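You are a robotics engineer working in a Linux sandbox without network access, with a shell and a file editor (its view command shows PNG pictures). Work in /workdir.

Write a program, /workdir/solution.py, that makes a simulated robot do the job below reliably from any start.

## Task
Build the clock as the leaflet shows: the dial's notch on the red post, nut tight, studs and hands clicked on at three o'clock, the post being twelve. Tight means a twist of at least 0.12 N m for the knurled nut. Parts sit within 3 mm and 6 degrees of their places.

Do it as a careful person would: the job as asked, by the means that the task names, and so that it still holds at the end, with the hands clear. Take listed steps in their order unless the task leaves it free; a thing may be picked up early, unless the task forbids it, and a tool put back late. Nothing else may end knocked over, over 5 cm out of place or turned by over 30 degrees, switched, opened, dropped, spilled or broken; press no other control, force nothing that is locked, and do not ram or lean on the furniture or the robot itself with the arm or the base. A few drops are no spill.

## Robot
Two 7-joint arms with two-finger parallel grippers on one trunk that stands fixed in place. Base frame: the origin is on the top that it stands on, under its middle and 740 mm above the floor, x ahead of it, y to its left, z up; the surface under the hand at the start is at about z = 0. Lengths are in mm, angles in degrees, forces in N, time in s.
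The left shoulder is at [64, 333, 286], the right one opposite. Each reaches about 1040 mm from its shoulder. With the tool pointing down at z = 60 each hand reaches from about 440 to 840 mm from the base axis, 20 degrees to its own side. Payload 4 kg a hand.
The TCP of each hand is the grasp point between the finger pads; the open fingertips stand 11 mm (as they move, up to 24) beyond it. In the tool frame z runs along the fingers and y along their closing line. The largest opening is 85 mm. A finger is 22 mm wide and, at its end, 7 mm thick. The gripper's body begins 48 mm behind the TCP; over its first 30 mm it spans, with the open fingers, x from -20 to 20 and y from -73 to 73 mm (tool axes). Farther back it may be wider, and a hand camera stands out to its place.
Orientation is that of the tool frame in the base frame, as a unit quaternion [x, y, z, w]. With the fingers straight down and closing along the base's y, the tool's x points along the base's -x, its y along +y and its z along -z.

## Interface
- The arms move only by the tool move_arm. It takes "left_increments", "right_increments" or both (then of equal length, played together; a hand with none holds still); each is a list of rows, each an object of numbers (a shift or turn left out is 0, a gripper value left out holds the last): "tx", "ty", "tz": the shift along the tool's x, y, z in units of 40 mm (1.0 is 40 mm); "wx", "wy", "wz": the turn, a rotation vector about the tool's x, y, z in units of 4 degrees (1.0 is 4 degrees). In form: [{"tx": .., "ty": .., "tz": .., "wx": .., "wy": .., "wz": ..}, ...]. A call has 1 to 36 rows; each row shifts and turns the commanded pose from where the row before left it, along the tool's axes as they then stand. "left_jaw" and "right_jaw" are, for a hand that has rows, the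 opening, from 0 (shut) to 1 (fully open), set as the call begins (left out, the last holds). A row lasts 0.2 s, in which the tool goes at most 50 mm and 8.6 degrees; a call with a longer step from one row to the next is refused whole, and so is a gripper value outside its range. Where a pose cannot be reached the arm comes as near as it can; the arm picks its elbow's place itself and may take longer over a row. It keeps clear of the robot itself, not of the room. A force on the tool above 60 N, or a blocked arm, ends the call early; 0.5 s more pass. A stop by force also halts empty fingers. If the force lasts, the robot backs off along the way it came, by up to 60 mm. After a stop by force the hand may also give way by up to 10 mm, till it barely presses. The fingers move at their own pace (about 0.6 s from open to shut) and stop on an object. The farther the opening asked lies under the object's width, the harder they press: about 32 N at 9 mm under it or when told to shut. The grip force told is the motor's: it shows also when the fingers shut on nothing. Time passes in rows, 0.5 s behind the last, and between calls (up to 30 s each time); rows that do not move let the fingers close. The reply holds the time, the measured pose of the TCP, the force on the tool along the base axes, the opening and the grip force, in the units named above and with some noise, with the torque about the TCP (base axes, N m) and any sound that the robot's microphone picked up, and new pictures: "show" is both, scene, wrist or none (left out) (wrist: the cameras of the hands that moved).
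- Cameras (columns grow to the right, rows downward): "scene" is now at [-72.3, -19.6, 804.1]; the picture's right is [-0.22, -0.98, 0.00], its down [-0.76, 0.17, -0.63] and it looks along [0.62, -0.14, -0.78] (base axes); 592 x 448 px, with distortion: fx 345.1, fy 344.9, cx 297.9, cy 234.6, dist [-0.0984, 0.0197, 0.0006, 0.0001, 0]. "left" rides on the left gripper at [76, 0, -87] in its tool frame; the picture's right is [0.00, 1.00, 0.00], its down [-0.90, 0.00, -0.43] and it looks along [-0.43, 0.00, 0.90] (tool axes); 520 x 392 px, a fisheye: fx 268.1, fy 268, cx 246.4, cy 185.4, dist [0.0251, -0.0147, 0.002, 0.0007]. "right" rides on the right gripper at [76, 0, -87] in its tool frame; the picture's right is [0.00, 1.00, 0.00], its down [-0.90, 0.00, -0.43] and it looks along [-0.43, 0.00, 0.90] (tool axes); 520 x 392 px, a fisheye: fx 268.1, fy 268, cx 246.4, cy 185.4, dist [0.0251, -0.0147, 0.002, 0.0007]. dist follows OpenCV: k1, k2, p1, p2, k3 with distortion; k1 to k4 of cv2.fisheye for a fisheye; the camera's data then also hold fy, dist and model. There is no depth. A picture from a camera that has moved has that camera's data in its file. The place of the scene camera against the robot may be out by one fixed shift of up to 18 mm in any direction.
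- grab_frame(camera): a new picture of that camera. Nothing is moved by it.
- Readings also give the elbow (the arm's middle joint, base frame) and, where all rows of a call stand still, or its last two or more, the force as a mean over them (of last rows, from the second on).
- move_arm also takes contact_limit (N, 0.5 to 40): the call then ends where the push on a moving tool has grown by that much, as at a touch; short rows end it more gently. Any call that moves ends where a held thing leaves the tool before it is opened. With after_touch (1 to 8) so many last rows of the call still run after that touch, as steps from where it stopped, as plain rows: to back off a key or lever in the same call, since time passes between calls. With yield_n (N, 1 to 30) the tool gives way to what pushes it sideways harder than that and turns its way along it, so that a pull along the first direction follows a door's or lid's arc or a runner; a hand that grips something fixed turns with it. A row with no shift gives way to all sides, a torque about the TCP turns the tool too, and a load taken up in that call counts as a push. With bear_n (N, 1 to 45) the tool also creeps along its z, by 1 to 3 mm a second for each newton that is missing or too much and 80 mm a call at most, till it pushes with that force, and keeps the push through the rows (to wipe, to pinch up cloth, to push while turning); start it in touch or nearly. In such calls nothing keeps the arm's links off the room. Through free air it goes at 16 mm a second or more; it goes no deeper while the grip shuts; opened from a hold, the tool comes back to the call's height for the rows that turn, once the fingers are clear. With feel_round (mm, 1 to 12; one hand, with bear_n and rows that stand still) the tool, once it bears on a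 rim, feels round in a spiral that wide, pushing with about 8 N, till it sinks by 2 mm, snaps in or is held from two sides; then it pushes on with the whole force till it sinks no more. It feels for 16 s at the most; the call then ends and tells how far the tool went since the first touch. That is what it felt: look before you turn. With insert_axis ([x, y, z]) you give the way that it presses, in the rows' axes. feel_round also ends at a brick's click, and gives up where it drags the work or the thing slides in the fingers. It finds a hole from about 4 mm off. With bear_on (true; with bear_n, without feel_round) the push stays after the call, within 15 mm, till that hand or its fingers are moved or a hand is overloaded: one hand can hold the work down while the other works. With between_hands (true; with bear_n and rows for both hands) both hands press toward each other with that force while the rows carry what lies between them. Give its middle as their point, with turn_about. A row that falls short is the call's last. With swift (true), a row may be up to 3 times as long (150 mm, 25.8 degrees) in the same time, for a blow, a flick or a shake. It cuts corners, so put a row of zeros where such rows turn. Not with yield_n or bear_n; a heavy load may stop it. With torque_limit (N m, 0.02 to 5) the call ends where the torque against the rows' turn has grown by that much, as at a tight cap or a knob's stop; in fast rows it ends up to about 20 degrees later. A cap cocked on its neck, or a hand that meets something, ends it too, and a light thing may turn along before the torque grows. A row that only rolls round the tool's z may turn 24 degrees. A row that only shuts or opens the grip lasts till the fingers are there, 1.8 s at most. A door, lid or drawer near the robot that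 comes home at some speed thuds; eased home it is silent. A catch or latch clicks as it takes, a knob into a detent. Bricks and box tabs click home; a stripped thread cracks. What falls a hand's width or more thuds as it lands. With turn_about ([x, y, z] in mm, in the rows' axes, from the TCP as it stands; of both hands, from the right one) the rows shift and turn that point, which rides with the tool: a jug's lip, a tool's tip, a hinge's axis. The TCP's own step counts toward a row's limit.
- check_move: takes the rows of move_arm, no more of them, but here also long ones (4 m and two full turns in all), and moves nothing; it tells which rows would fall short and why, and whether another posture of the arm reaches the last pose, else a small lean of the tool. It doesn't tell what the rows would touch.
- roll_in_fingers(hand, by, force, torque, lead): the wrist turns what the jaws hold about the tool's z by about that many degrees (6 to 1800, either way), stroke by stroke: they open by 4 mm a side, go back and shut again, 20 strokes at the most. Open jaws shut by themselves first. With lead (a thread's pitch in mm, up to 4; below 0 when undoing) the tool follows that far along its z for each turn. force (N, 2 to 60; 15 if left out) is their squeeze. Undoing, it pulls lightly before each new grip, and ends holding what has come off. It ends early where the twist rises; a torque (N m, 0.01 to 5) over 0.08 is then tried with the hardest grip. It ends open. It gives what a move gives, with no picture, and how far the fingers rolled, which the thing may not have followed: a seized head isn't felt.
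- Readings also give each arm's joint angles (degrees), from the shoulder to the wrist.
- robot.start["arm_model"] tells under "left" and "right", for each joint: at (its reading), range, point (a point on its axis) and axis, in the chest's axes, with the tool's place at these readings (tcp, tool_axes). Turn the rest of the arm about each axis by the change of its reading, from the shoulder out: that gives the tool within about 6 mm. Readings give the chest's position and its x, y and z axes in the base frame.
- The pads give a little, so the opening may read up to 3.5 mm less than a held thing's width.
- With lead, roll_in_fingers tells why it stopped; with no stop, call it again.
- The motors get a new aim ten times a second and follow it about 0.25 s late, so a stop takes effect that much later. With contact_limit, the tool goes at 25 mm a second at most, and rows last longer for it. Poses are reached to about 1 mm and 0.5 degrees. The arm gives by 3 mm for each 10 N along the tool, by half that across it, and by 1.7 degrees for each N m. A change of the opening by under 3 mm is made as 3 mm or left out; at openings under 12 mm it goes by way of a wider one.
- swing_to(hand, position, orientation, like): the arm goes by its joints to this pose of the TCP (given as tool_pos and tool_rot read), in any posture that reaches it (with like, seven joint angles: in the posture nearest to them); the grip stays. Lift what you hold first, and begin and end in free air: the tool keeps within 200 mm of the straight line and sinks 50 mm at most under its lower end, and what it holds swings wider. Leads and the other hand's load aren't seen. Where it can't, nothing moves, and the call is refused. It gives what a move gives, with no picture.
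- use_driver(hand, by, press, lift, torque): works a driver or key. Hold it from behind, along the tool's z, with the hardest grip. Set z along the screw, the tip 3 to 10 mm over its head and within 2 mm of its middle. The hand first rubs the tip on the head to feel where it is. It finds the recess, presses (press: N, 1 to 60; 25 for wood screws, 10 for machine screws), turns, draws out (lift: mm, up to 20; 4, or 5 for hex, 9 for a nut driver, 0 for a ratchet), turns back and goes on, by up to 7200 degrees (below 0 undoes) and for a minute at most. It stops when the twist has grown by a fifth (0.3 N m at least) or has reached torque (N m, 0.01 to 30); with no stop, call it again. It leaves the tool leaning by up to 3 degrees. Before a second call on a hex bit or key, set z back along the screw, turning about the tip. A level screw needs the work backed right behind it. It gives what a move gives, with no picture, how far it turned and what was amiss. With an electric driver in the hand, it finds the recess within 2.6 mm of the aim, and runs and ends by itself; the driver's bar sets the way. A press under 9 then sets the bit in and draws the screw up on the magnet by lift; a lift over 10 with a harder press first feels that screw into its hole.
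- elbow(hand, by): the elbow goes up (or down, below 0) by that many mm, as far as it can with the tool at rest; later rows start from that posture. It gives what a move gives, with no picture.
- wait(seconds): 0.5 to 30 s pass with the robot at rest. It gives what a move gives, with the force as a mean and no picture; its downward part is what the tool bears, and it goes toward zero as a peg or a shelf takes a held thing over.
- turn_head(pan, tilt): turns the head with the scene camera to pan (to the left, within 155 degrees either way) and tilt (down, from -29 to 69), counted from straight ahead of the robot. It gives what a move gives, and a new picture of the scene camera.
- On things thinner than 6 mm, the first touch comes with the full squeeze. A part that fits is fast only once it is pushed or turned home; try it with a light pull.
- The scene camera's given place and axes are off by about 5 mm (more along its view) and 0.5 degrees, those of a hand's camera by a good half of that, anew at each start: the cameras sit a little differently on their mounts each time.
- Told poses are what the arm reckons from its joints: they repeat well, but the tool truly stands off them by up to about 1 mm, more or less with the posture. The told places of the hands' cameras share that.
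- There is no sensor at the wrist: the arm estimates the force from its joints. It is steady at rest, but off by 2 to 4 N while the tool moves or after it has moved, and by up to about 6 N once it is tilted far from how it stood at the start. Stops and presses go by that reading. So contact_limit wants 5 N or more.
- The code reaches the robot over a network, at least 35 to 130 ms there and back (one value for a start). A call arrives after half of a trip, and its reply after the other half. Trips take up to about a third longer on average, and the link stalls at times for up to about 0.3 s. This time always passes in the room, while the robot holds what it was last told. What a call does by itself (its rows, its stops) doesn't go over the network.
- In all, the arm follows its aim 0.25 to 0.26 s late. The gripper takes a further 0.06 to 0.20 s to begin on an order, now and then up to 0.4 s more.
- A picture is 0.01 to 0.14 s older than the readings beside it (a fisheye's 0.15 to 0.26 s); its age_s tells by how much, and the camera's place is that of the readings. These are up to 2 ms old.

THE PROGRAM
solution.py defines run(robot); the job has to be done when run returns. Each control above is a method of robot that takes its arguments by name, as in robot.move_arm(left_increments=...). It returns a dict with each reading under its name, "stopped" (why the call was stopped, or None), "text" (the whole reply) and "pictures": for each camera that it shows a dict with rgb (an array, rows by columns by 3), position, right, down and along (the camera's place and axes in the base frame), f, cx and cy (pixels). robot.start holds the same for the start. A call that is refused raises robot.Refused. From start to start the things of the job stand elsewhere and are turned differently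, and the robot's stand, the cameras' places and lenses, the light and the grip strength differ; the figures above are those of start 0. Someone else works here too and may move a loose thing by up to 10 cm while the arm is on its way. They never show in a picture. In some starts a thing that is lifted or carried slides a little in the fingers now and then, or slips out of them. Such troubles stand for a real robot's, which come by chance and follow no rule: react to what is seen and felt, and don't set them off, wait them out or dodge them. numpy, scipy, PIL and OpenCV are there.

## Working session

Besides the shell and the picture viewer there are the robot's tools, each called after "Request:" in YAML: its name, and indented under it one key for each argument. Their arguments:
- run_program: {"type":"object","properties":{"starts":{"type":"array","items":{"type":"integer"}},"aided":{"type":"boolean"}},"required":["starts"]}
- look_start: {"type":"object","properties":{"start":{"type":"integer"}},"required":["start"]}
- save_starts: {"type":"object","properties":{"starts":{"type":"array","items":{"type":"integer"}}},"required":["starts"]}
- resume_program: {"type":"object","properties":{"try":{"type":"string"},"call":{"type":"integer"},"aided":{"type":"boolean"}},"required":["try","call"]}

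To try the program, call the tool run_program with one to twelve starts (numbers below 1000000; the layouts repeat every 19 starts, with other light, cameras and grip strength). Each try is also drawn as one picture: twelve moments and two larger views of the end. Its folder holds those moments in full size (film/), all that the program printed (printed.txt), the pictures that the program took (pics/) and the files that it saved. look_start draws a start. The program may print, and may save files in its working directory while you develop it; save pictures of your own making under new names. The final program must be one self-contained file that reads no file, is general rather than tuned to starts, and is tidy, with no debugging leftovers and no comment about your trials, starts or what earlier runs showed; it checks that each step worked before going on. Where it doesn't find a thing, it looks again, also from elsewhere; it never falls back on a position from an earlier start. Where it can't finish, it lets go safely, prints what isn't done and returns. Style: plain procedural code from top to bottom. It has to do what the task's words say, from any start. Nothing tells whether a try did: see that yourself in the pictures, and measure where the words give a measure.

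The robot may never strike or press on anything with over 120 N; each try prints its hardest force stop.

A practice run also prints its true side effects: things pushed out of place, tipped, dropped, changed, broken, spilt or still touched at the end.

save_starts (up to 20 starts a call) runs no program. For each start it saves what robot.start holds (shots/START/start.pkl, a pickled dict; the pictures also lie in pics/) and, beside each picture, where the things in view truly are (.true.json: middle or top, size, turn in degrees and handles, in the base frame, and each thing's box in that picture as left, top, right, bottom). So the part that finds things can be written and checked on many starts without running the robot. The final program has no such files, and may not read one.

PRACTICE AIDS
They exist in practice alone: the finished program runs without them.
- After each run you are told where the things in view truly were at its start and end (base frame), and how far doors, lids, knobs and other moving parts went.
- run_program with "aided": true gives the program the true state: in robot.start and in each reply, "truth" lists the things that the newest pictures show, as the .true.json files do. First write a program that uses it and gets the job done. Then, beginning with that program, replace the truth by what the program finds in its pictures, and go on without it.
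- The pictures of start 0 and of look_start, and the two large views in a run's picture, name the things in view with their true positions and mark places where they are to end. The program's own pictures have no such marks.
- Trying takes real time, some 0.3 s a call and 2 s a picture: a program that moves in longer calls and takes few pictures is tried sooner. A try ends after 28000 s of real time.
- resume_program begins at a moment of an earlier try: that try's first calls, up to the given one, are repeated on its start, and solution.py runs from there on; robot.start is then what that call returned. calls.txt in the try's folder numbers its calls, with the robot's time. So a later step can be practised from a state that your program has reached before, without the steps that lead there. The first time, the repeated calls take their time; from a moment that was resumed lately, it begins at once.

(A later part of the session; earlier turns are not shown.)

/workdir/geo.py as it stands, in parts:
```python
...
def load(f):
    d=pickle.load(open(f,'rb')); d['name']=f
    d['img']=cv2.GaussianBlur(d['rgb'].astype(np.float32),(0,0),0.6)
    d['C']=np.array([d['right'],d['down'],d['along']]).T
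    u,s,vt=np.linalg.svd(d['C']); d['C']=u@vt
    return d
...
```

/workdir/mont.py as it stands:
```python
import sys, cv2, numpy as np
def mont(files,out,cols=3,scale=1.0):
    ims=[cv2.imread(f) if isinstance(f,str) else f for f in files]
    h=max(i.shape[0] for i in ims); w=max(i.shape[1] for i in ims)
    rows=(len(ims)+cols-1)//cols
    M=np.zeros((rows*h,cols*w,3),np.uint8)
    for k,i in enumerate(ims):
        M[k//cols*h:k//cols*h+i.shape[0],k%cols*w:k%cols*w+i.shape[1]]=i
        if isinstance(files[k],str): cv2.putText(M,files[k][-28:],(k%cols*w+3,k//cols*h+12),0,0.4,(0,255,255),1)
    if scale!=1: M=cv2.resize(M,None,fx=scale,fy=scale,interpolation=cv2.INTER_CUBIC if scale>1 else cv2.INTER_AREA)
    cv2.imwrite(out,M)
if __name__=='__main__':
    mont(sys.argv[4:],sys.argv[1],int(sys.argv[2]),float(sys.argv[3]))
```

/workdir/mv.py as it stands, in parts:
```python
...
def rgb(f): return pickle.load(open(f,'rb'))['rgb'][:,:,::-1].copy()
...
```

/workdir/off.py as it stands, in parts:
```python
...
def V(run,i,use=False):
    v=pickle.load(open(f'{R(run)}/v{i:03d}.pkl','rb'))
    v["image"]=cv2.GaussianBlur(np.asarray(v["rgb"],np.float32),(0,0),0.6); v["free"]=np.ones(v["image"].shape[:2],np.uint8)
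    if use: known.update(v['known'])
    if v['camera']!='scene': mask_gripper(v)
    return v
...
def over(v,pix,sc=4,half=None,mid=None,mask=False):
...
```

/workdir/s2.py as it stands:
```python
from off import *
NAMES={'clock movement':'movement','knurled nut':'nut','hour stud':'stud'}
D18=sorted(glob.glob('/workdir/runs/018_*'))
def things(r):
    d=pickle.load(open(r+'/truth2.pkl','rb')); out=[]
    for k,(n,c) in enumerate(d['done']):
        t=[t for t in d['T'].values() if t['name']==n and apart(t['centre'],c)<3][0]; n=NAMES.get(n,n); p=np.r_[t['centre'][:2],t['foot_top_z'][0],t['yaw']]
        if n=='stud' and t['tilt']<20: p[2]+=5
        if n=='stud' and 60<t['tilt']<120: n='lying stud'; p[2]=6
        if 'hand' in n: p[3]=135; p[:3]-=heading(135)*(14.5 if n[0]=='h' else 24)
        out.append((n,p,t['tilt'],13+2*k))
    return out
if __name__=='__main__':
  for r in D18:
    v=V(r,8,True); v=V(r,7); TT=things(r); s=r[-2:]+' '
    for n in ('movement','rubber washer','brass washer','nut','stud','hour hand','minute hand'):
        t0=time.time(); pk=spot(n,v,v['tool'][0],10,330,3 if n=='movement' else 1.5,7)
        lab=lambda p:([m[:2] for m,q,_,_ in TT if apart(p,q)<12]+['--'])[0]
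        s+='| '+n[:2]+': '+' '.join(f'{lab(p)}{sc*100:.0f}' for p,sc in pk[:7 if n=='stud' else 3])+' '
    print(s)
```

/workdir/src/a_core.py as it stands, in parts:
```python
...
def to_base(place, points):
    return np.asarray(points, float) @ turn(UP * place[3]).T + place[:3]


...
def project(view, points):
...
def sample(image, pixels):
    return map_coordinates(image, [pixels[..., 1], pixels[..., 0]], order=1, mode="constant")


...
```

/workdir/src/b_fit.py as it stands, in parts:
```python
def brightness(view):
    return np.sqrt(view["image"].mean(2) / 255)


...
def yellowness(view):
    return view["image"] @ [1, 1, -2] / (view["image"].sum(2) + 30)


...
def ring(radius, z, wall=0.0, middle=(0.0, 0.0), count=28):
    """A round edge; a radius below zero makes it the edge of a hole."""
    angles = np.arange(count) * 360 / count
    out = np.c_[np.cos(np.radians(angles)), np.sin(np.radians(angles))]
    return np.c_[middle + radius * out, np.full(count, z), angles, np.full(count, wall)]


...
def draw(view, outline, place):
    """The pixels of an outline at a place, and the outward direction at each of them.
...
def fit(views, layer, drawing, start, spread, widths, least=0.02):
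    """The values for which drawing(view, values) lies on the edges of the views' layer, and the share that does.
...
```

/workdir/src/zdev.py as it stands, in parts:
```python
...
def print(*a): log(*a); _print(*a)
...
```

```bash
cd /workdir && for f in e2 e7 e8 e9 e10 e11; do echo "#### $f"; cat $f.py; done; cat mv.py; ls runs; ls runs/018_start20 | head -50
```

```text
#### e2
MOVEMENT=box(28,28,16,16)
RUBBER=np.vstack([ring(11,2.5,2.5),ring(-4.4,2.5,count=12)])
def grab(p,yaw,tipz,width,squeeze):
    R=downward(yaw); goal=at(p,tipz+tip_reach(width))
    approach(goal,R,(20,8,0))
    t,Q=pose(); held=(p[:3]-t)@Q
    set_jaw(width-squeeze); shift(np.zeros(3),still=2); look()
    shift(UP*40,step=10,still=2); look()
    print('held',held,gap()); return held
def run(robot):
    begin(robot,STATE)
    move(at(pose()[0],370)); move([330,220,380],hand='left')
    find_board(); find_jig(); mark('jig')
    travel(to_base(known['board'],[250,-10,170]),known['board'][3]+90,still=2); look()
    m=tru('clock movement')[0]; rw=tru('rubber washer')[0]
    p=np.r_[m['centre'][:2],6,m['yaw']]; yaw=p[3]+90*np.round(wrap(170-p[3])/90)
    travel(at(p,95),yaw,still=2); p,q=fit_place([look()],darkness,MOVEMENT,p,[5,5,0,5]); print(p,q,m)
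    set_jaw(70)
    held=grab(p,yaw,14.5,56,9)
    J=known['jig']; yaw=J[3]+90*np.round(wrap(170-J[3])/90); R=downward(yaw)
    goal=at(J,36)-R@held
    travel(goal+UP*35,yaw,still=2); look()
    approach(goal+UP*9,R,(14,7,0))
    shift(-UP*11,step=1.5,contact_limit=6); print('seat',pose()[0]-goal)
    set_jaw(68); shift(UP*50,still=2,jaw=68); v=look()
    s,q=fit_place([v],darkness,MOVEMENT,np.r_[J[:2],36,J[3]],[5,5,0,5]); print('shaft',s-J,q)
    travel(at(J,120),yaw-90,still=2,height=120,jaw=85); v2=look()
    s,q=fit_place([v2],darkness,MOVEMENT,np.r_[J[:2],36,J[3]],[5,5,0,5]); print('shaft',s-J,q)
    s,q=fit_place([v,v2],darkness,MOVEMENT,np.r_[J[:2],36,J[3]],[5,5,3,5]); print('shaft',s-J,q)
    known['shaft']=s; mark('movement')
    p=np.r_[rw['centre'][:2],16,0]; yaw=known['board'][3]
    travel(at(p,75),yaw+90,still=2,jaw=34); v=look(); print(fit_place([v],darkness,RUBBER,p,[5,5,0,0]))
    travel(at(p,75),yaw,still=2,height=70); v2=look(); print(fit_place([v2],darkness,RUBBER,p,[5,5,0,0]))
    p,q=fit_place([v,v2],darkness,RUBBER,p,[5,5,3,0]); print(p,q)
    held=grab(p,yaw,p[2]-1.5,22,2)
    R=downward(yaw); goal=at(s,52)-R@held
    travel(goal+UP*45,yaw,still=2); look()
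    approach(goal+UP*20,R,(20,14,8,4,0)); look()
    shift(-UP*17,step=1.5,contact_limit=6); print('seat',pose()[0]-goal); look()
    set_jaw(34); shift(UP*50,still=2); look(); print(tru('rubber washer'),tru('clock movement'))
    mark('rubber')
#### e7
def show(n): print(n,[(t['centre'],t['yaw'],t['tilt'],t['foot_top_z']) for t in tru(n)])
def said(): print({k:x for k,x in known['reply'].items() if not k.startswith(("left", "right", "chest", "head")) and k not in ("text", "pictures", "truth")})
def fixtures(): return np.vstack([slab(known['board'],*f) for f in [RACK,BAR]+HAND_RESTS])
def take(name,guess,depth,yaws=None,squeeze=9,obst=True,rest=False):
    views=look_twice(guess,85); p,q=measure(name,views,guess); w=PARTS[name]['width']
    ob=np.vstack([fixtures(),brass_around(views,p,w/2)]) if obst else np.zeros((0,3))
    if rest: ob=ob[ob[:,2]>p[2]+1]
    room,yaw,pos,op=choose_grasp(name,p,ob,p[2]+depth,np.arange(0,360,10) if yaws is None else yaws(p))
    print(name,p,q,'grasp',room,yaw,pos,op)
    spin(roll_of(yaw,p)-roll_of(tool_yaw(),p),jaw=op); R=downward(yaw)
    ok=approach(pos,R,(16,9,2 if rest else 0))
    if rest: shift(-UP*4,step=1,contact_limit=5)
    t,Q=pose(); held=(p[:3]-t)@Q; held[1]=0
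    if rest: shift(np.zeros(3),jaw=w-squeeze,still=5,bear_n=3)
    else: set_jaw(max(w-squeeze,0))
    shift(UP*30,step=10,still=2); look()
    print('held',ok,held,gap(),known['reply']['right_grip_force']); return held,p[3]-yaw
def run(robot):
    begin(robot,STATE)
    J=known['jig']; S=known['shaft']
    vs=look_twice(to_base(known['board'],[270,-10,0]),170)
    p,s=match(vs[1],np.clip(warmth(vs[1]),-.3,.5),vs[1]['tool'][0],18,150,2,lambda x,y:2*in_box(x,y,64,11)-in_box(x,y,74,21),80,np.arange(124,146,2))
    p,q=fit_place(vs,red_light,box(66,12,0),p,[5,5,3,3],(5,4,3,2,1.5)); B=known['board']=np.r_[to_base(p,[-265,17,-18]),p[3]]; print(B)
    T={n:tru(n) for n in ('brass washer','knurled nut','hour stud','hour hand','minute hand')}; known['T']=T
    held,_=take('brass washer',np.r_[T['brass washer'][0]['centre'][:2],16,0],0,lambda p:B[3]+np.array([90,270]),3,rest=True)
    yaw=tool_yaw(); R=downward(yaw); goal=at(S,61)-R@held
    travel(goal+UP*30,yaw,still=2); look()
    print(approach(goal+UP*2,R,(26,18,12,0),6),'seat',pose()[0]-goal); look()
    set_jaw(28); shift(UP*30,still=2); look(); show('brass washer'); mark('washer')
    held,_=take('nut',np.r_[T['knurled nut'][0]['centre'][:2],6,0],1.5)
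    yaw=tool_yaw(); R=downward(yaw); goal=at(S,62.5)-R@held
    travel(goal+UP*30,yaw,still=2); look()
    print(approach(goal+UP*2,R,(26,18,12,0),5),'seat',pose()[0]-goal); look(); show('knurled nut')
    set_jaw(24); look(); show('knurled nut'); mark('nuton')
    for i in range(5):
        z=tru('knurled nut')[0]['foot_top_z'][0]
        move(at(S,max(z-1.5,62.5)+24.2),R if i==0 else None)
        r=command('roll_in_fingers',hand='right',by=1800,force=20,torque=0.17,lead=0.75); said(); known['aim']['right']=pose(); look(); show('knurled nut')
        if r['stopped'] or r['strokes']<5: break
    set_jaw(28); shift(UP*50,still=2); look(); mark('nut')
    for k in range(2):
        held,_=take('stud',np.r_[T['hour stud'][k]['centre'][:2],11,0],1.5)
        way=J[3]+90*k; hole=at(S,60.5)+HOLE_RADIUS*heading(way); yaw=way if 25<roll_of(way,hole)<335 else way+180; R=downward(yaw); goal=hole-R@held
        travel(goal+UP*20,yaw,still=2); look()
        print(approach(goal,R,(14,8,0),6),'seat',pose()[0]-goal); look(); said()
        if k==0:
            for lim in (10,16,24): r=shift(-UP*10,step=1,contact_limit=lim); said(); print(pose()[0]-goal,force())
        else:
            r=shift(np.zeros(3),still=3,bear_n=20,feel_round=3); said(); print(pose()[0]-goal,force()); known['aim']['right']=pose()
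        look(); set_jaw(24); shift(UP*30,still=2); look(); show('hour stud')
    mark('studs')
    for n,z,way in (('hour hand',72.5,J[3]-90),('minute hand',78.5,J[3])):
        held,dy=take(n,np.r_[to_base(B,[190,61 if n[0]=='h' else 116,18]),B[3]],1.2,lambda p:[p[3],p[3]+180],obst=False)
        yaw=way-dy; R=downward(yaw); goal=at(S,z)-R@held
        print(travel(goal+UP*25,yaw,still=2)); look()
        print(approach(goal,R,(20,14,0),6),'seat',pose()[0]-goal); look(); said()
        r=shift(np.zeros(3),still=3,bear_n=15,feel_round=3); said(); print(pose()[0]-goal,force()); known['aim']['right']=pose()
        look(); set_jaw(24); shift(UP*30,still=2); look(); show(n); mark(n[:4])
#### e8
def show(n): print(n,[(t['centre'],t['yaw'],t['tilt'],t['foot_top_z']) for t in tru(n)])
def said(): r=known['reply']; print('   z',r['right_tool_pos'],'F',r['right_ft_force'],r.get('right_mean force'),r.get('heard'),(r['stopped'] or '')[:60])
def take(name,guess,tips,yaw,squeeze=9):
    views=look_twice(guess,85); p,q=fit_place(views,darkness,PARTS[name]['outline'],guess,[3,3,0,5],(5,3,2,2)); w=12
    print(name,p,q); yaw=p[3]+yaw
    spin(roll_of(yaw,p)-roll_of(tool_yaw(),p),jaw=22); R=downward(yaw)
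    ok=approach(at(p,tips+tip_reach(12)),R,(16,9,0))
    t,Q=pose(); held=(p[:3]-t)@Q; held[1]=0
    set_jaw(max(w-squeeze,0))
    shift(UP*30,step=10,still=2); look()
    print('held',ok,held,gap(),known['reply']['right_grip_force']); return held,p[3]-yaw
def run(robot):
    begin(robot,STATE)
    J=known['jig']; S=known['shaft']; B=known['board']; print(J,S)
    for n,z,way in (('hour hand',72.5,J[3]-90),('minute hand',78.5,J[3])):
        held,dy=take(n,np.r_[to_base(B,[190,61 if n[0]=='h' else 116,18]),B[3]],19.5,0)
        yaw=way-dy; R=downward(yaw); goal=at(S,z)-R@held
        print(travel(goal+UP*25,yaw,still=2)); look()
        print(approach(goal+UP*2,R,(18,12,0),6),'seat',pose()[0]-goal); look(); said(); mark(n[:4]+'0')
        for i in range(12):
            shift(-UP*1,still=3); said()
            if force()[2]>32: break
        look(); show(n)
        shift(UP*(pose()[0][2]-known['aim']['right'][0][2]),still=2); said()
        set_jaw(24); shift(UP*30,still=2); look(); show(n); mark(n[:4])
#### e9
def show(n): print(n,[(t['centre'],t['yaw'],t['tilt'],t['foot_top_z']) for t in tru(n)])
def said(): r=known['reply']; print('   z',r['right_tool_pos'],'F',r['right_ft_force'],r.get('heard'),(r['stopped'] or '')[:60])
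def take(name,guess,tips,yaw,squeeze=9):
    views=look_twice(guess,85); p,q=fit_place(views,darkness,PARTS[name]['outline'],guess,[3,3,0,5],(5,3,2,2)); w=12
    print(name,p,q); yaw=p[3]+yaw
    spin(roll_of(yaw,p)-roll_of(tool_yaw(),p),jaw=22); R=downward(yaw)
    ok=approach(at(p,tips+tip_reach(12)),R,(16,9,0))
    t,Q=pose(); held=(p[:3]-t)@Q; held[1]=0
    set_jaw(max(w-squeeze,0))
    shift(UP*30,step=10,still=2); look()
    print('held',ok,held,gap(),known['reply']['right_grip_force']); return held,p[3]-yaw
def push():
    for i in range(12):
        r=shift(-UP*2,still=2); said()
        if force()[2]>32 or r.get('heard'): break
    shift(UP*(pose()[0][2]-known['aim']['right'][0][2]),still=2); said()
def run(robot):
    begin(robot,STATE)
    J=known['jig']; S=known['shaft']; B=known['board']; print(J,S)
    approach(at(S,74.5+24.2),None,(14,7,0)); set_jaw(0); look(); said(); push()
    set_jaw(24); shift(UP*30,still=2); look(); show('hour hand'); mark('hour')
    n,z,way=('minute hand',78.5,J[3])
    held,dy=take(n,np.r_[to_base(B,[190,116,18]),B[3]],19.5,0)
    yaw=way-dy; R=downward(yaw); goal=at(S,z)-R@held
    print(travel(goal+UP*25,yaw,still=2)); look()
    print(approach(goal+UP*2,R,(18,12,0),6),'seat',pose()[0]-goal); look(); said(); mark(n[:4]+'0')
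    r=shift(np.zeros(3),still=3,bear_n=10,feel_round=3); said(); known['aim']['right']=pose(); look(); show(n)
    push()
    set_jaw(24); shift(UP*30,still=2); look(); show(n); mark(n[:4])
    hole=at(S,0)+HOLE_RADIUS*heading(J[3]); travel(at(hole,110),J[3]+90,still=2,jaw=0); look()
    approach(at(hole,71+24.2),None,(10,0)); push(); shift(UP*30,still=2); look(); show('hour stud')
#### e10
def show(n): print(n,[(t['centre'],t['yaw'],t['tilt'],t['foot_top_z']) for t in tru(n)])
def said(): r=known['reply']; print('   z',r['right_tool_pos'],'F',r['right_ft_force'],r['right_ft_torque'],r.get('heard'),(r['stopped'] or '')[:60])
def run(robot):
    begin(robot,STATE)
    B=known['board']
    D=to_base(B,[-225,22,30]); y=angle_of(D[:2]-SHOULDER['right'])
    for op,push,ang in ((85,5,-90),(85,3,80),(50,5,-60),(85,0,0)):
        travel(at(D,170)-heading(y)*85,y+180,-20,still=2,jaw=op)
        D,q=measure_dial(look(),np.r_[D[:3],0]); print(D,q); show('poured dial')
        if not ang: break
        def P(yaw,z):
            R=downward(yaw,-15); return at(D,z)-R@[-11,0,tip_reach(op)],R
        y0=y+180-ang/2
        follow('right',[P(y0,70),P(y0,48)],still=1); print(off_goal(*P(y0,48)))
        move(*P(y0,36),step=1.5,contact_limit=5); said(); z=(pose()[0]+pose()[1]@[-11,0,tip_reach(op)])[2]; print('z',z)
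        move(*P(y0,z-push),step=2,still=2); said()
        follow('right',[P(y0+ang*k,z-push) for k in np.linspace(0.1,1,10)],swing=5,still=2); said()
        move(*P(y0+ang,70)); look(); show('poured dial')
#### e11
def show(n): print(n,[(t['centre'],t['yaw'],t['tilt'],t['foot_top_z']) for t in tru(n)])
def said(): r=known['reply']; print('   z',r['right_tool_pos'],'F',r['right_ft_force'],r['right_ft_torque'],r.get('heard'),(r['stopped'] or '')[:60])
def run(robot):
    begin(robot,STATE)
    B=known['board']; J=known['jig']; S=known['shaft']; way=known['way2']+DYAW
    R=pinching(way,8); held=np.array([0,-3,85-20+tip_reach(6)])
    P=lambda z:at(S,z)-R@held+[0.5,1,0]+OFF
    move(P(92),R,still=2); said()
    r=move(P(64),R,step=1.5,contact_limit=5,still=2); said(); look(); show('poured dial'); print((pose()[0]+R@held)-at(S,0))
    set_jaw(18); look(); show('poured dial')
    shift(-heading(way)*35,step=2,still=2,contact_limit=10); said(); look(); show('poured dial')
    shift(UP*80); travel(at(J,170),way-90,still=2); look(); show('poured dial'); mark('dial')
DYAW,OFF=-3,np.array([0,2.2,0])
import sys,pickle,glob,cv2,numpy as np
from mont import mont
def rgb(f): return pickle.load(open(f,'rb'))['rgb'][:,:,::-1].copy()
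def show(run,ids,out,cols=3,scale=1,crop=None):
    L=[]
    import os
    for i in [i for i in ids if os.path.exists(f'runs/{run}/v{i:03d}.pkl')]:
        im=rgb(f'runs/{run}/v{i:03d}.pkl')
        if crop: im=im[crop[1]:crop[3],crop[0]:crop[2]]
        im=cv2.resize(im,None,fx=scale,fy=scale,interpolation=cv2.INTER_CUBIC)
        cv2.putText(im,str(i),(3,14),0,0.5,(0,255,255),1); L.append(im)
    mont(L,out,cols)
if __name__=='__main__':
    a=sys.argv
    show(a[1],eval(a[2]),'v/m.png',int(a[3]) if len(a)>3 else 3,float(a[4]) if len(a)>4 else 1,eval(a[5]) if len(a)>5 else None)
002_start0
003_start0
004_start0
005_start0
006_start1
006_start12
007_start13
007_start14
007_start15
007_start18
007_start4
007_start7
008_start0
009_start0
010_start0
011_start0
012_start0
013_start0
014_start0
015_start0
016_start0
017_start0
018_start20
018_start23
018_start24
018_start26
018_start30
018_start31
018_start32
018_start33
018_start36
018_start37
calls.txt
film
film.png
log.txt
pics
printed.txt
solution.py
state_board.pkl
texts.txt
truth2.pkl
v001.pkl
v002.pkl
v003.pkl
v004.pkl
v005.pkl
v006.pkl
v007.pkl
v008.pkl
v009.pkl
v010.pkl
v011.pkl
v012.pkl
v013.pkl
v014.pkl
v015.pkl
v016.pkl
v017.pkl
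v018.pkl
v019.pkl
v020.pkl
v021.pkl
v022.pkl
v023.pkl
v024.pkl
v025.pkl
v026.pkl
v027.pkl
v028.pkl
v029.pkl
v030.pkl
v031.pkl
v032.pkl
```

View /workdir/start0/pics/000_scene.png

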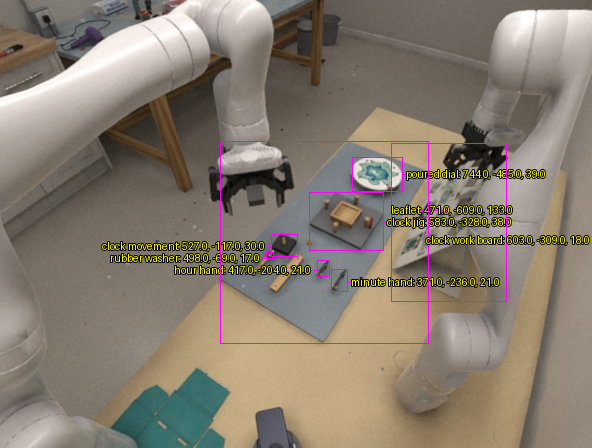

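```bash
cd /workdir && cat mont.py; cat > s6.py <<'E'
from s2 import *
L=[]
for r in D18[:9]:
    v=V(r,7); im=v['rgb'][:,:,::-1].copy(); cv2.putText(im,r[-2:],(3,14),0,0.5,(0,255,255),1); L.append(im)
mont(L,'v/m.png',3)
E
python s6.py
```

```text
import sys, cv2, numpy as np
def mont(files,out,cols=3,scale=1.0):
    ims=[cv2.imread(f) if isinstance(f,str) else f for f in files]
    h=max(i.shape[0] for i in ims); w=max(i.shape[1] for i in ims)
    rows=(len(ims)+cols-1)//cols
    M=np.zeros((rows*h,cols*w,3),np.uint8)
    for k,i in enumerate(ims):
        M[k//cols*h:k//cols*h+i.shape[0],k%cols*w:k%cols*w+i.shape[1]]=i
        if isinstance(files[k],str): cv2.putText(M,files[k][-28:],(k%cols*w+3,k//cols*h+12),0,0.4,(0,255,255),1)
    if scale!=1: M=cv2.resize(M,None,fx=scale,fy=scale,interpolation=cv2.INTER_CUBIC if scale>1 else cv2.INTER_AREA)
    cv2.imwrite(out,M)
if __name__=='__main__':
    mont(sys.argv[4:],sys.argv[1],int(sys.argv[2]),float(sys.argv[3]))
```

View /workdir/v/m.png

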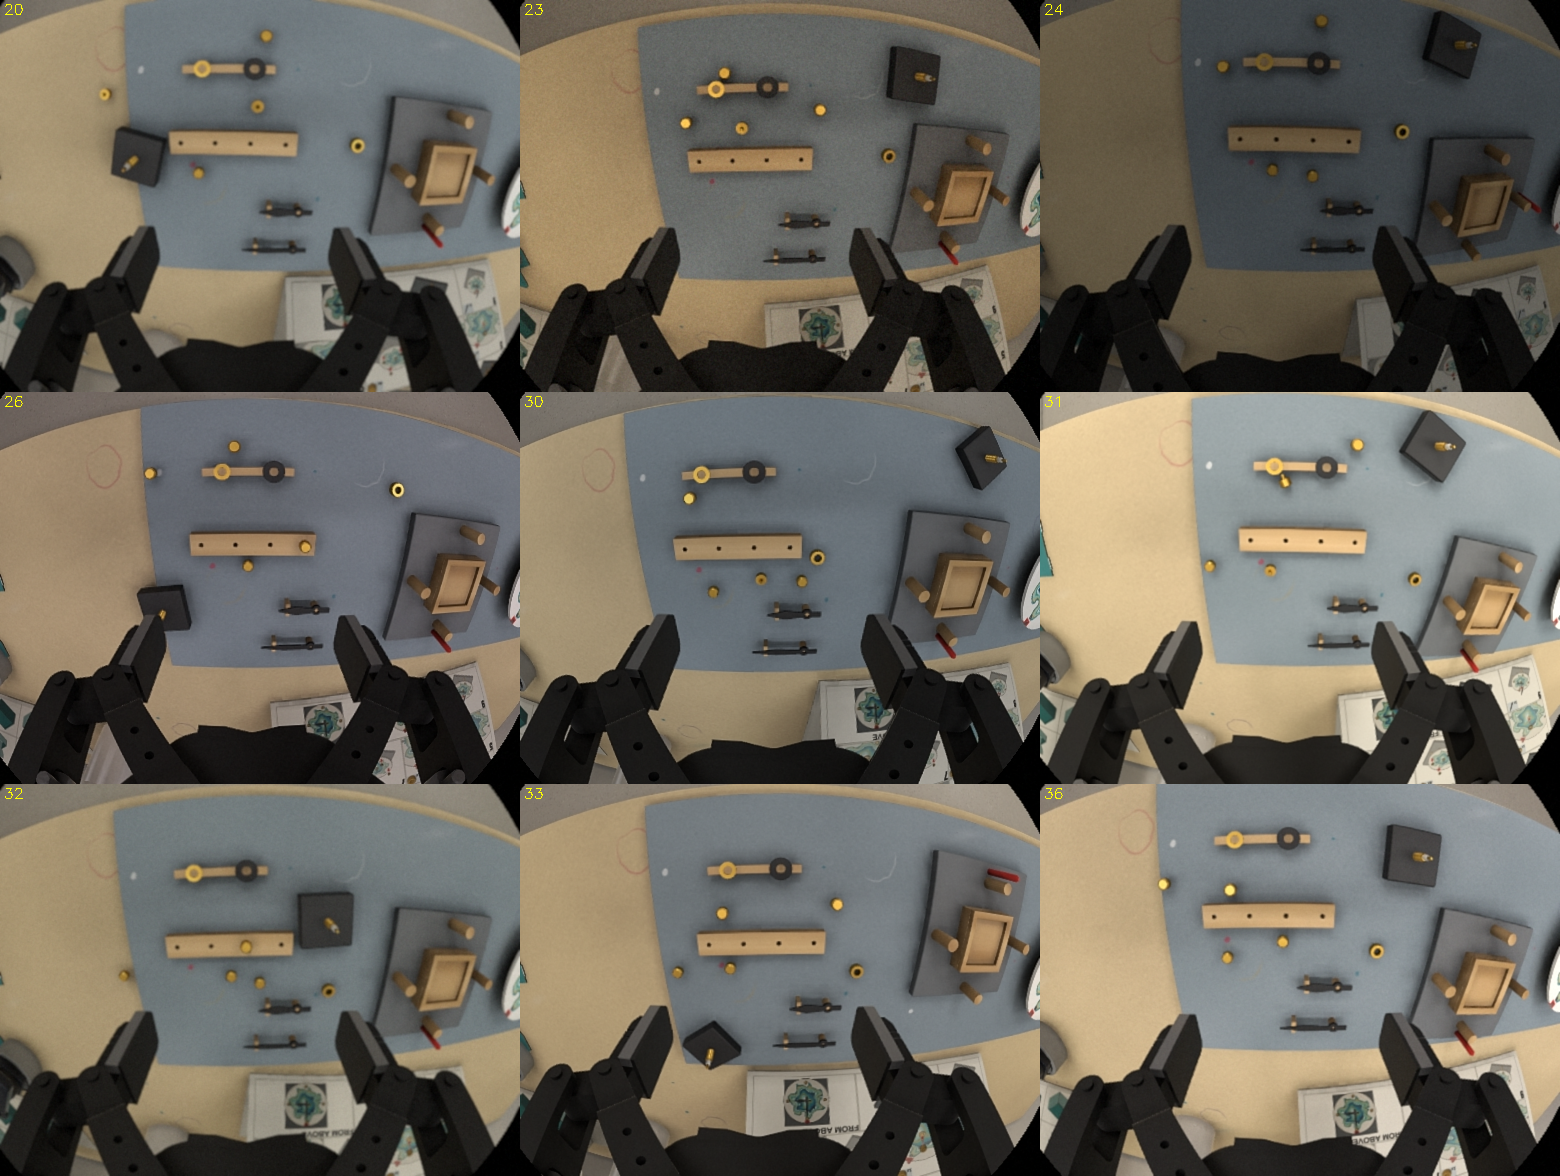

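```bash
cd /workdir && cat > s7.py <<'E'
from s2 import *
L=[]
want=sys.argv[1:]
for r in D18:
    for n,p,tilt,i in things(r):
        tag=n+(' inv' if tilt>120 else '')
        if tag not in want: continue
        for k in (0,1):
            v=V(r,i+k,True); px=project(v,p[None,:3]+[0,0,4]); im=over(v,px,sc=4,half=22,mid=px[0]); cv2.putText(im,r[-2:]+tag,(3,14),0,0.45,(0,255,255),1); L.append(im)
mont(L[:48],'v/m.png',8)
E
python s7.py "stud inv" "lying stud" nut "brass washer"
```

```text
(no output)
```

View /workdir/v/m.png

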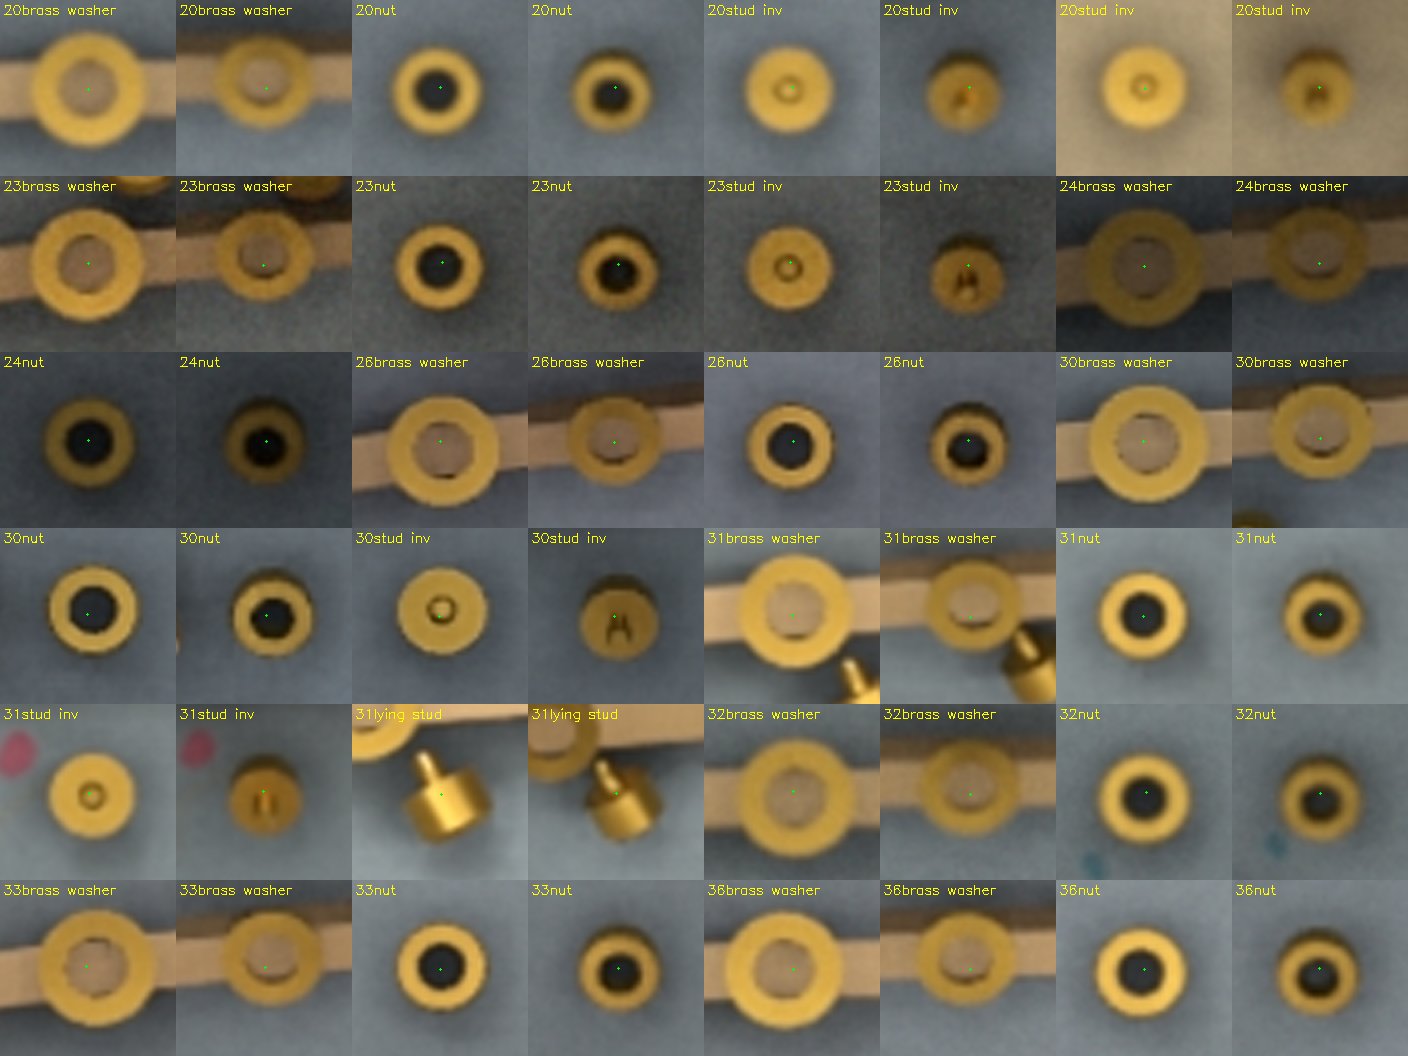

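```bash
cd /workdir && cat > s8.py <<'E'
from s2 import *
from collections import defaultdict
d=pickle.load(open(D18[5]+'/truth2.pkl','rb'))
for t in d['T'].values(): print({k:t[k] for k in t if k in('name','centre','size','foot_top_z','tilt','yaw')})
def brassiness(view):
    im=np.sqrt(view['image']/255); return im@[0.5,0.5,-1]
def brass2(view):
    im=view['image']/255; return im@[0.5,0.5,-1]/np.sqrt(np.median(im))
for layer,wall in ((yellowness,1),(brassiness,0),(brass2,0)):
  S=defaultdict(list)
  for r in D18:
    for n,p,tilt,i in things(r):
        if n not in ('nut','stud','brass washer'): continue
        vs=[V(r,i,True),V(r,i+1)]; h=PARTS[n]['height']
        val,sh=fit(vs,layer,lambda v,x:draw(v,ring(x[4],h,wall*h*.95),x[:4]),np.r_[p,6.5],[3,3,4,0,3],(4,3,2,2))
        S[n+(' inv' if tilt>120 else '')].append(np.r_[val[:3]-p[:3],val[4],sh])
  print(layer.__name__)
  for n,a in S.items():
    a=np.array(a); print(' ',n,len(a),'mean',a.mean(0),'min ',a.min(0),'max ',a.max(0))
E
python s8.py; python s7.py stud
```

```text
{'name': 'clock jig', 'centre': [614.0, -419.0, 38.0], 'size': [164.0, 176.0, 63.0], 'yaw': 130.0, 'tilt': 0, 'foot_top_z': [6.0, 69.0]}
{'name': 'clock movement', 'centre': [661.0, -198.0, 30.0], 'size': [56.0, 56.0, 48.0], 'yaw': -163.0, 'tilt': 0, 'foot_top_z': [6.0, 55.0]}
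{'name': 'rubber washer', 'centre': [557.0, -143.0, 17.0], 'size': [22.0, 22.0, 2.0], 'yaw': 135.0, 'tilt': 0, 'foot_top_z': [16.0, 18.0]}
{'name': 'poured dial', 'centre': [808.0, -556.0, 39.0], 'size': [170.0, 170.0, 6.0], 'yaw': 100.0, 'tilt': 0, 'foot_top_z': [36.0, 42.0]}
{'name': 'brass washer', 'centre': [521.0, -108.0, 17.0], 'size': [16.0, 16.0, 2.0], 'yaw': 135.0, 'tilt': 0, 'foot_top_z': [16.0, 18.0]}
{'name': 'knurled nut', 'centre': [555.0, -310.0, 10.0], 'size': [16.0, 16.0, 8.0], 'yaw': 174.0, 'tilt': 0, 'foot_top_z': [6.0, 14.0]}
{'name': 'hour stud', 'centre': [595.0, -146.0, 13.0], 'size': [12.0, 12.0, 13.0], 'yaw': -44.0, 'tilt': 0, 'foot_top_z': [6.0, 19.0]}
{'name': 'hour stud', 'centre': [440.0, -183.0, 13.0], 'size': [12.0, 12.0, 13.0], 'yaw': -147.0, 'tilt': 180, 'foot_top_z': [6.0, 19.0]}
{'name': 'hour stud', 'centre': [397.0, -132.0, 13.0], 'size': [12.0, 12.0, 13.0], 'yaw': 93.0, 'tilt': 0, 'foot_top_z': [6.0, 19.0]}
{'name': 'hour hand', 'centre': [477.0, -280.0, 21.0], 'size': [61.0, 12.0, 6.0], 'yaw': 135.0, 'tilt': 0, 'foot_top_z': [18.0, 24.0]}
{'name': 'minute hand', 'centre': [432.0, -312.0, 21.0], 'size': [12.0, 80.0, 6.0], 'yaw': 45.0, 'tilt': 0, 'foot_top_z': [18.0, 24.0]}
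{'name': 'clock work board', 'centre': [665.0, -382.0, 18.0], 'size': [760.0, 335.0, 36.0], 'yaw': 135.0, 'tilt': 0, 'foot_top_z': [0.0, 36.0]}
{'name': 'leaflet', 'centre': [461.0, -617.0, 133.0], 'size': [420.0, 193.0, 265.0], 'yaw': 141.0, 'tilt': 0, 'foot_top_z': [0.0, 265.0]}
{'name': 'hour stud', 'centre': [518.0, -125.0, 12.0], 'size': [12.0, 12.0, 13.0], 'yaw': 158.0, 'tilt': 90, 'foot_top_z': [4.0, 20.0]}
yellowness
  brass washer 10 mean [-0.24 -0.32 -1.26  8.41  0.79] min  [-1.07 -1.1  -1.93  8.28  0.68] max  [ 0.54  0.47 -0.33  8.62  0.88]
  nut 10 mean [-0.38 -0.09  0.71  7.87  0.79] min  [-1.21 -0.62 -0.87  7.8   0.68] max  [1.   0.3  1.84 7.99 0.86]
  stud 34 mean [-0.17 -0.11 -0.28  5.7   0.89] min  [-1.17 -1.05 -1.52  5.6   0.66] max  [0.97 0.98 1.07 5.83 1.  ]
  stud inv 5 mean [-0.2  -0.18 -1.33  6.38  0.74] min  [-0.86 -0.49 -2.2   6.25  0.7 ] max  [0.73 0.19 0.03 6.52 0.77]
brassiness
  brass washer 10 mean [-0.21 -0.28 -1.69  8.25  0.85] min  [-0.98 -1.06 -2.31  8.18  0.77] max  [ 0.53  0.56 -0.58  8.4   0.91]
  nut 10 mean [-0.36 -0.08 -2.76  7.97  0.98] min  [-1.18 -0.61 -4.11  7.86  0.93] max  [ 1.09  0.35 -1.4   8.06  1.  ]
  stud 34 mean [-0.15 -0.09 -1.97  5.77  0.85] min  [-1.16 -1.06 -3.29  5.69  0.7 ] max  [ 0.99  0.93 -0.7   5.88  0.89]
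  stud inv 5 mean [-0.21 -0.16 -2.    6.2   0.88] min  [-0.89 -0.5  -3.06  6.14  0.84] max  [ 0.77  0.2  -0.69  6.26  0.93]
brass2
  brass washer 10 mean [-0.16 -0.24 -0.98  8.05  0.96] min  [-0.98 -1.05 -1.72  8.01  0.89] max  [0.63 0.58 0.05 8.08 1.  ]
  nut 10 mean [-0.32 -0.03 -1.64  7.63  1.  ] min  [-1.1  -0.58 -2.8   7.54  0.98] max  [ 1.14  0.41 -0.48  7.7   1.  ]
  stud 34 mean [-0.14 -0.04 -2.03  5.52  0.94] min  [-1.2  -1.05 -3.4   4.9   0.75] max  [ 1.06  1.02 -0.53  5.8   1.  ]
  stud inv 5 mean [-0.16 -0.1  -0.79  6.02  0.99] min  [-0.81 -0.44 -1.95  5.97  0.96] max  [0.79 0.28 0.33 6.09 1.  ]
```

View /workdir/v/m.png

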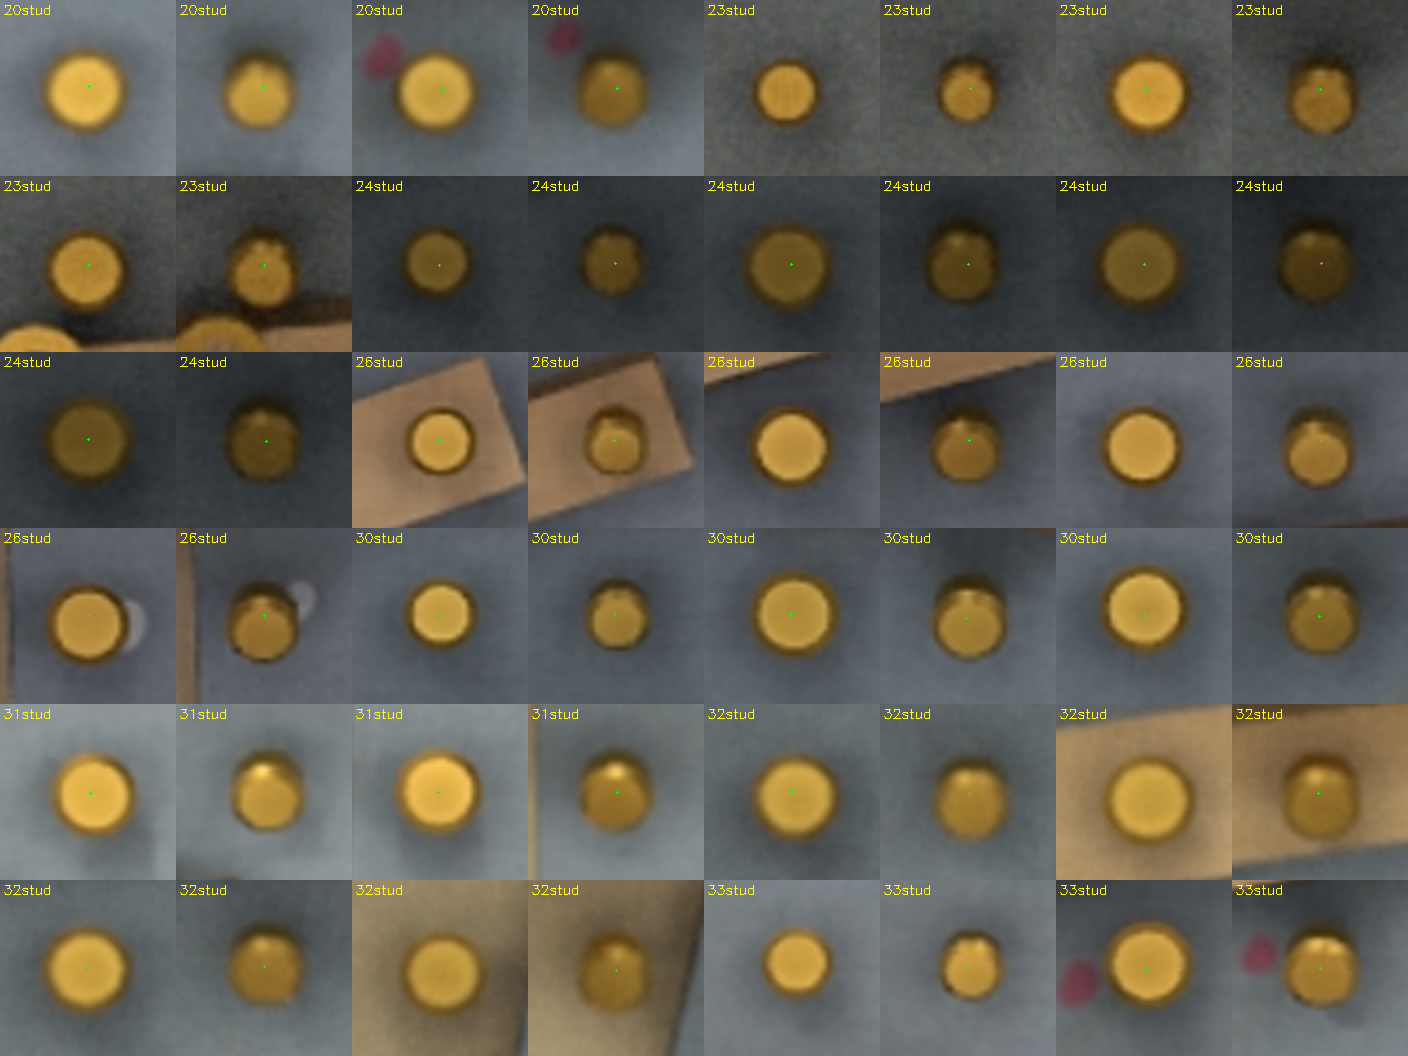

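```bash
cd /workdir && cat e4.py e5.py; cat > s9.py <<'E'
from s2 import *
from collections import defaultdict
S=defaultdict(list)
def rim(view,image,place,z,radius):
    return sample(image,project(view,to_base(place,ring(radius,z)[:,:3])))
for r in D18:
    for n,p,tilt,i in things(r):
        if n not in ('nut','stud','brass washer','lying stud'): continue
        vs=[V(r,i,True),V(r,i+1)]; h=8
        val,sh=fit(vs,yellowness,lambda v,x:draw(v,ring(x[4],h,h*.95),x[:4]),np.r_[p,6.5],[3,3,4,0,3],(4,3,2,2))
        q=val[:4]; b=brightness(vs[0]); y=yellowness(vs[0]); b1=brightness(vs[1])
        f=[val[4],sh,rim(vs[0],b,q,8,1.5).mean()/np.median(rim(vs[0],b,q,8,11)),
           (rim(vs[0],y,q,8,1.5).mean()-np.median(rim(vs[0],y,q,8,11)))/(rim(vs[0],y,q,8,val[4]-2).mean()-np.median(rim(vs[0],y,q,8,11))),
           rim(vs[0],b,q,8,3.8).std()/rim(vs[0],b,q,8,3.8).mean(), 
           1-rim(vs[0],b,q,8,1.8).mean()/rim(vs[0],b,q,8,3.7).mean(),
           1-min(rim(vs[1],b1,q,8,k).min() for k in (1,1.5,2,2.5))/np.median(rim(vs[1],b1,q,8,3.7))]
        S[n+(' inv' if tilt>120 else '')].append(f)
np.set_printoptions(precision=3)
for n,a in S.items():
    a=np.array(a); print(' ',n,len(a),'\n min ',a.min(0),'\n max ',a.max(0))
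E
python s9.py
```

```text
def snap(n='scene'):
    look('scene'); print(tru('poured dial'))
def run(robot):
    begin(robot,STATE)
    B=known['board']; J=known['jig']; S=known['shaft']
    D=to_base(B,[-225,22,30]); y=angle_of(D[:2]-SHOULDER['right'])
    y=y+30
    travel(at(D,130)-heading(y)*70,y,25,still=2,jaw=30)
    D,q=measure_dial(look(),np.r_[D,0]); print(D,q); known['dial']=D
    way=B[3]+180-25
    print(pinching(way,40)[:,1])
    travel(at(D,150)-heading(way)*120,way-90,still=1)
    p,R=rim_pose(D,way,0,40)
    follow('right',[(p-R[:,2]*45+UP*60,R),(p-R[:,2]*40,R)],jaw=wedge_gap(40)+8,still=1); print(off_goal(p-R[:,2]*40,R),known['reply']['right_joint angles'],known['reply']['right_elbow'])
    move(p,R,step=5,contact_limit=8,still=1); look(); snap(); mark('rim')
    set_jaw(0); look(); snap()
    follow('right',[rim_pose(D,way,20*k,40-20*k) for k in np.linspace(0.1,1,10)],step=10,still=2); look(); snap()
    shift(UP*40,step=8,still=2); look(); snap(); mark('lifted')
    way2=way+wrap(J[3]-D[3]); R=pinching(way2,8); held=np.array([0,-3,85-20+tip_reach(6)])
    follow('right',[(at(D,125)-pinching(way,20)@held,pinching(way,20)),(at(S,125)-R@held,R)],step=20,swing=4,still=2); look(); snap(); print(off_goal(at(S,125)-R@held,R),known['reply']['right_joint angles'],known['reply']['right_elbow'])
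    known['way2']=way2; mark('over')
def snap(n='scene'):
    look('scene'); print([(t['centre'],t['yaw'],t['tilt']) for t in tru('poured dial')],known['reply']['right_ft_torque'])
def run(robot):
    begin(robot,STATE)
    B=known['board']; J=known['jig']; S=known['shaft']; way=known['way2']
    R=pinching(way,8); held=np.array([0,-3,85-20+tip_reach(6)])
    P=lambda z:at(S,z)-R@held+[0.5,1,0]
    move(P(90),R,still=2); look(); snap()
    for z in (78,72,70,68,66):
        r=move(P(z),R,step=1.5,contact_limit=5,still=2); look(); snap()
        if r['stopped']: break
    mark('down')
    set_jaw(12); look(); snap()
    set_jaw(18); look(); snap()
    shift(-heading(way)*35,step=2,still=2,contact_limit=10); look(); snap()
    shift(UP*80); travel(at(J,170),way-90,still=2); look(); snap(); mark('dial')
  brass washer 10 
 min  [ 7.328  0.554  1.111  0.523  0.013 -0.055  0.012] 
 max  [8.342 0.768 1.222 0.572 0.048 0.031 0.205]
  nut 10 
 min  [ 7.801  0.679  0.574 -0.003  0.03   0.144  0.28 ] 
 max  [7.993 0.857 0.675 0.094 0.077 0.314 0.517]
  stud 34 
 min  [ 5.601  0.661  1.015  1.051  0.003 -0.001 -0.014] 
 max  [5.831 1.    1.265 1.21  0.018 0.037 0.039]
  stud inv 5 
 min  [6.25  0.696 0.931 1.109 0.004 0.092 0.129] 
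 max  [6.521 0.768 1.02  1.183 0.021 0.16  0.328]
  lying stud 1 
 min  [ 5.26   0.679  1.214  0.964  0.109 -0.225  0.017] 
 max  [ 5.26   0.679  1.214  0.964  0.109 -0.225  0.017]
```

```bash
cd /workdir && grep -n "pic\|mark" runs/008_start0/log.txt | tail -14 | tr '\n' ';'; echo; grep -n "pic\|mark" runs/013_start0/log.txt | tr '\n' ';' | cut -c1-2600; ls runs/015_start0/v*.pkl | tr '\n' ' '
```

```text
29:   [26] pic 10 right ['grab', 'run'];32:   [28] pic 11 right ['run', '<module>'];40:   [35] pic 12 right ['run', '<module>'];43:   [37] pic 13 right ['run', '<module>'];46:== mark movement call 37;48:   [39] pic 14 right ['run', '<module>'];51:   [41] pic 15 right ['run', '<module>'];59:   [47] pic 16 right ['grab', 'run'];61:   [49] pic 17 right ['grab', 'run'];64:   [51] pic 18 right ['run', '<module>'];70:   [57] pic 19 right ['run', '<module>'];73:   [59] pic 20 right ['run', '<module>'];76:   [62] pic 21 right ['run', '<module>'];78:== mark rubber call 62;
2:   [114] pic 53 right ['look_twice', 'run'];4:   [116] pic 54 right ['look_twice', 'run'];7:   [118] pic 55 right ['look_twice', 'take'];9:   [120] pic 56 right ['look_twice', 'take'];18:   [128] pic 57 right ['take', 'run'];21:   [130] pic 58 right ['run', '<module>'];27:   [135] pic 59 right ['run', '<module>'];30:   [138] pic 60 right ['run', '<module>'];32:== mark washer call 138;34:   [140] pic 61 right ['look_twice', 'take'];36:   [142] pic 62 right ['look_twice', 'take'];44:   [149] pic 63 right ['take', 'run'];47:   [151] pic 64 right ['run', '<module>'];53:   [156] pic 65 right ['run', '<module>'];56:   [158] pic 66 right ['run', '<module>'];58:== mark nuton call 158;62:   [161] pic 67 right ['run', '<module>'];67:   [164] pic 68 right ['run', '<module>'];72:   [167] pic 69 right ['run', '<module>'];76: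   [170] pic 70 right ['run', '<module>'];77:== mark nut call 170;79:   [172] pic 71 right ['look_twice', 'take'];81:   [174] pic 72 right ['look_twice', 'take'];89:   [181] pic 73 right ['take', 'run'];92:   [183] pic 74 right ['run', '<module>'];97:   [187] pic 75 right ['run', '<module>'];108:   [191] pic 76 right ['run', '<module>'];111:   [194] pic 77 right ['run', '<module>'];114:   [196] pic 78 right ['look_twice', 'take'];116:   [198] pic 79 right ['look_twice', 'take'];124:   [205] pic 80 right ['take', 'run'];127:   [207] pic 81 right ['run', '<module>'];132:   [211] pic 82 right ['run', '<module>'];137:   [213] pic 83 right ['run', '<module>'];140:   [216] pic 84 right ['run', '<module>'];142:== mark studs call 216;144:   [218] pic 85 right ['look_twice', 'take'];146:   [220] pic 86 right ['look_twice', 'take'];154:   [227] pic 87 right ['take', 'run'];158:   [229] pic 88 right ['run', '<module>'];163:   [233] pic 89 right ['run', '<module>'];168:   [235] pic 90 right ['run', '<module>'];171:   [238] pic 91 right ['run', '<module>'];173:== mark hour call 238;175:   [240] pic 92 right ['look_twice', 'take'];177:   [242] pic 93 right ['look_twice', 'take'];185:   [249] pic 94 right ['take', 'run'];190:   [252] pic 95 right ['run', '<module>'];195:   [256] pic 96 right ['run', '<module>'];200:   [258] pic 97 right ['run', '<module>'];203:   [261] pic 98 right ['run', '<module>'];205:== mark minu call 261;
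runs/015_start0/v092.pkl runs/015_start0/v093.pkl runs/015_start0/v094.pkl runs/015_start0/v095.pkl runs/015_start0/v096.pkl runs/015_start0/v097.pkl runs/015_start0/v098.pkl runs/015_start0/v099.pkl runs/015_start0/v100.pkl runs/015_start0/v101.pkl runs/015_start0/v102.pkl 
```

```bash
cd /workdir && python -c "
from mv import *
L=[rgb(f'runs/{r}_start0/v{i:03d}.pkl') for r,i in [('008',11),('008',12),('008',18),('008',21),('013',58),('013',60),('013',64),('013',70),('013',74),('013',77),('015',97),('015',102)]]
mont(L,'v/m.png',3)"
```

```text
(no output)
```

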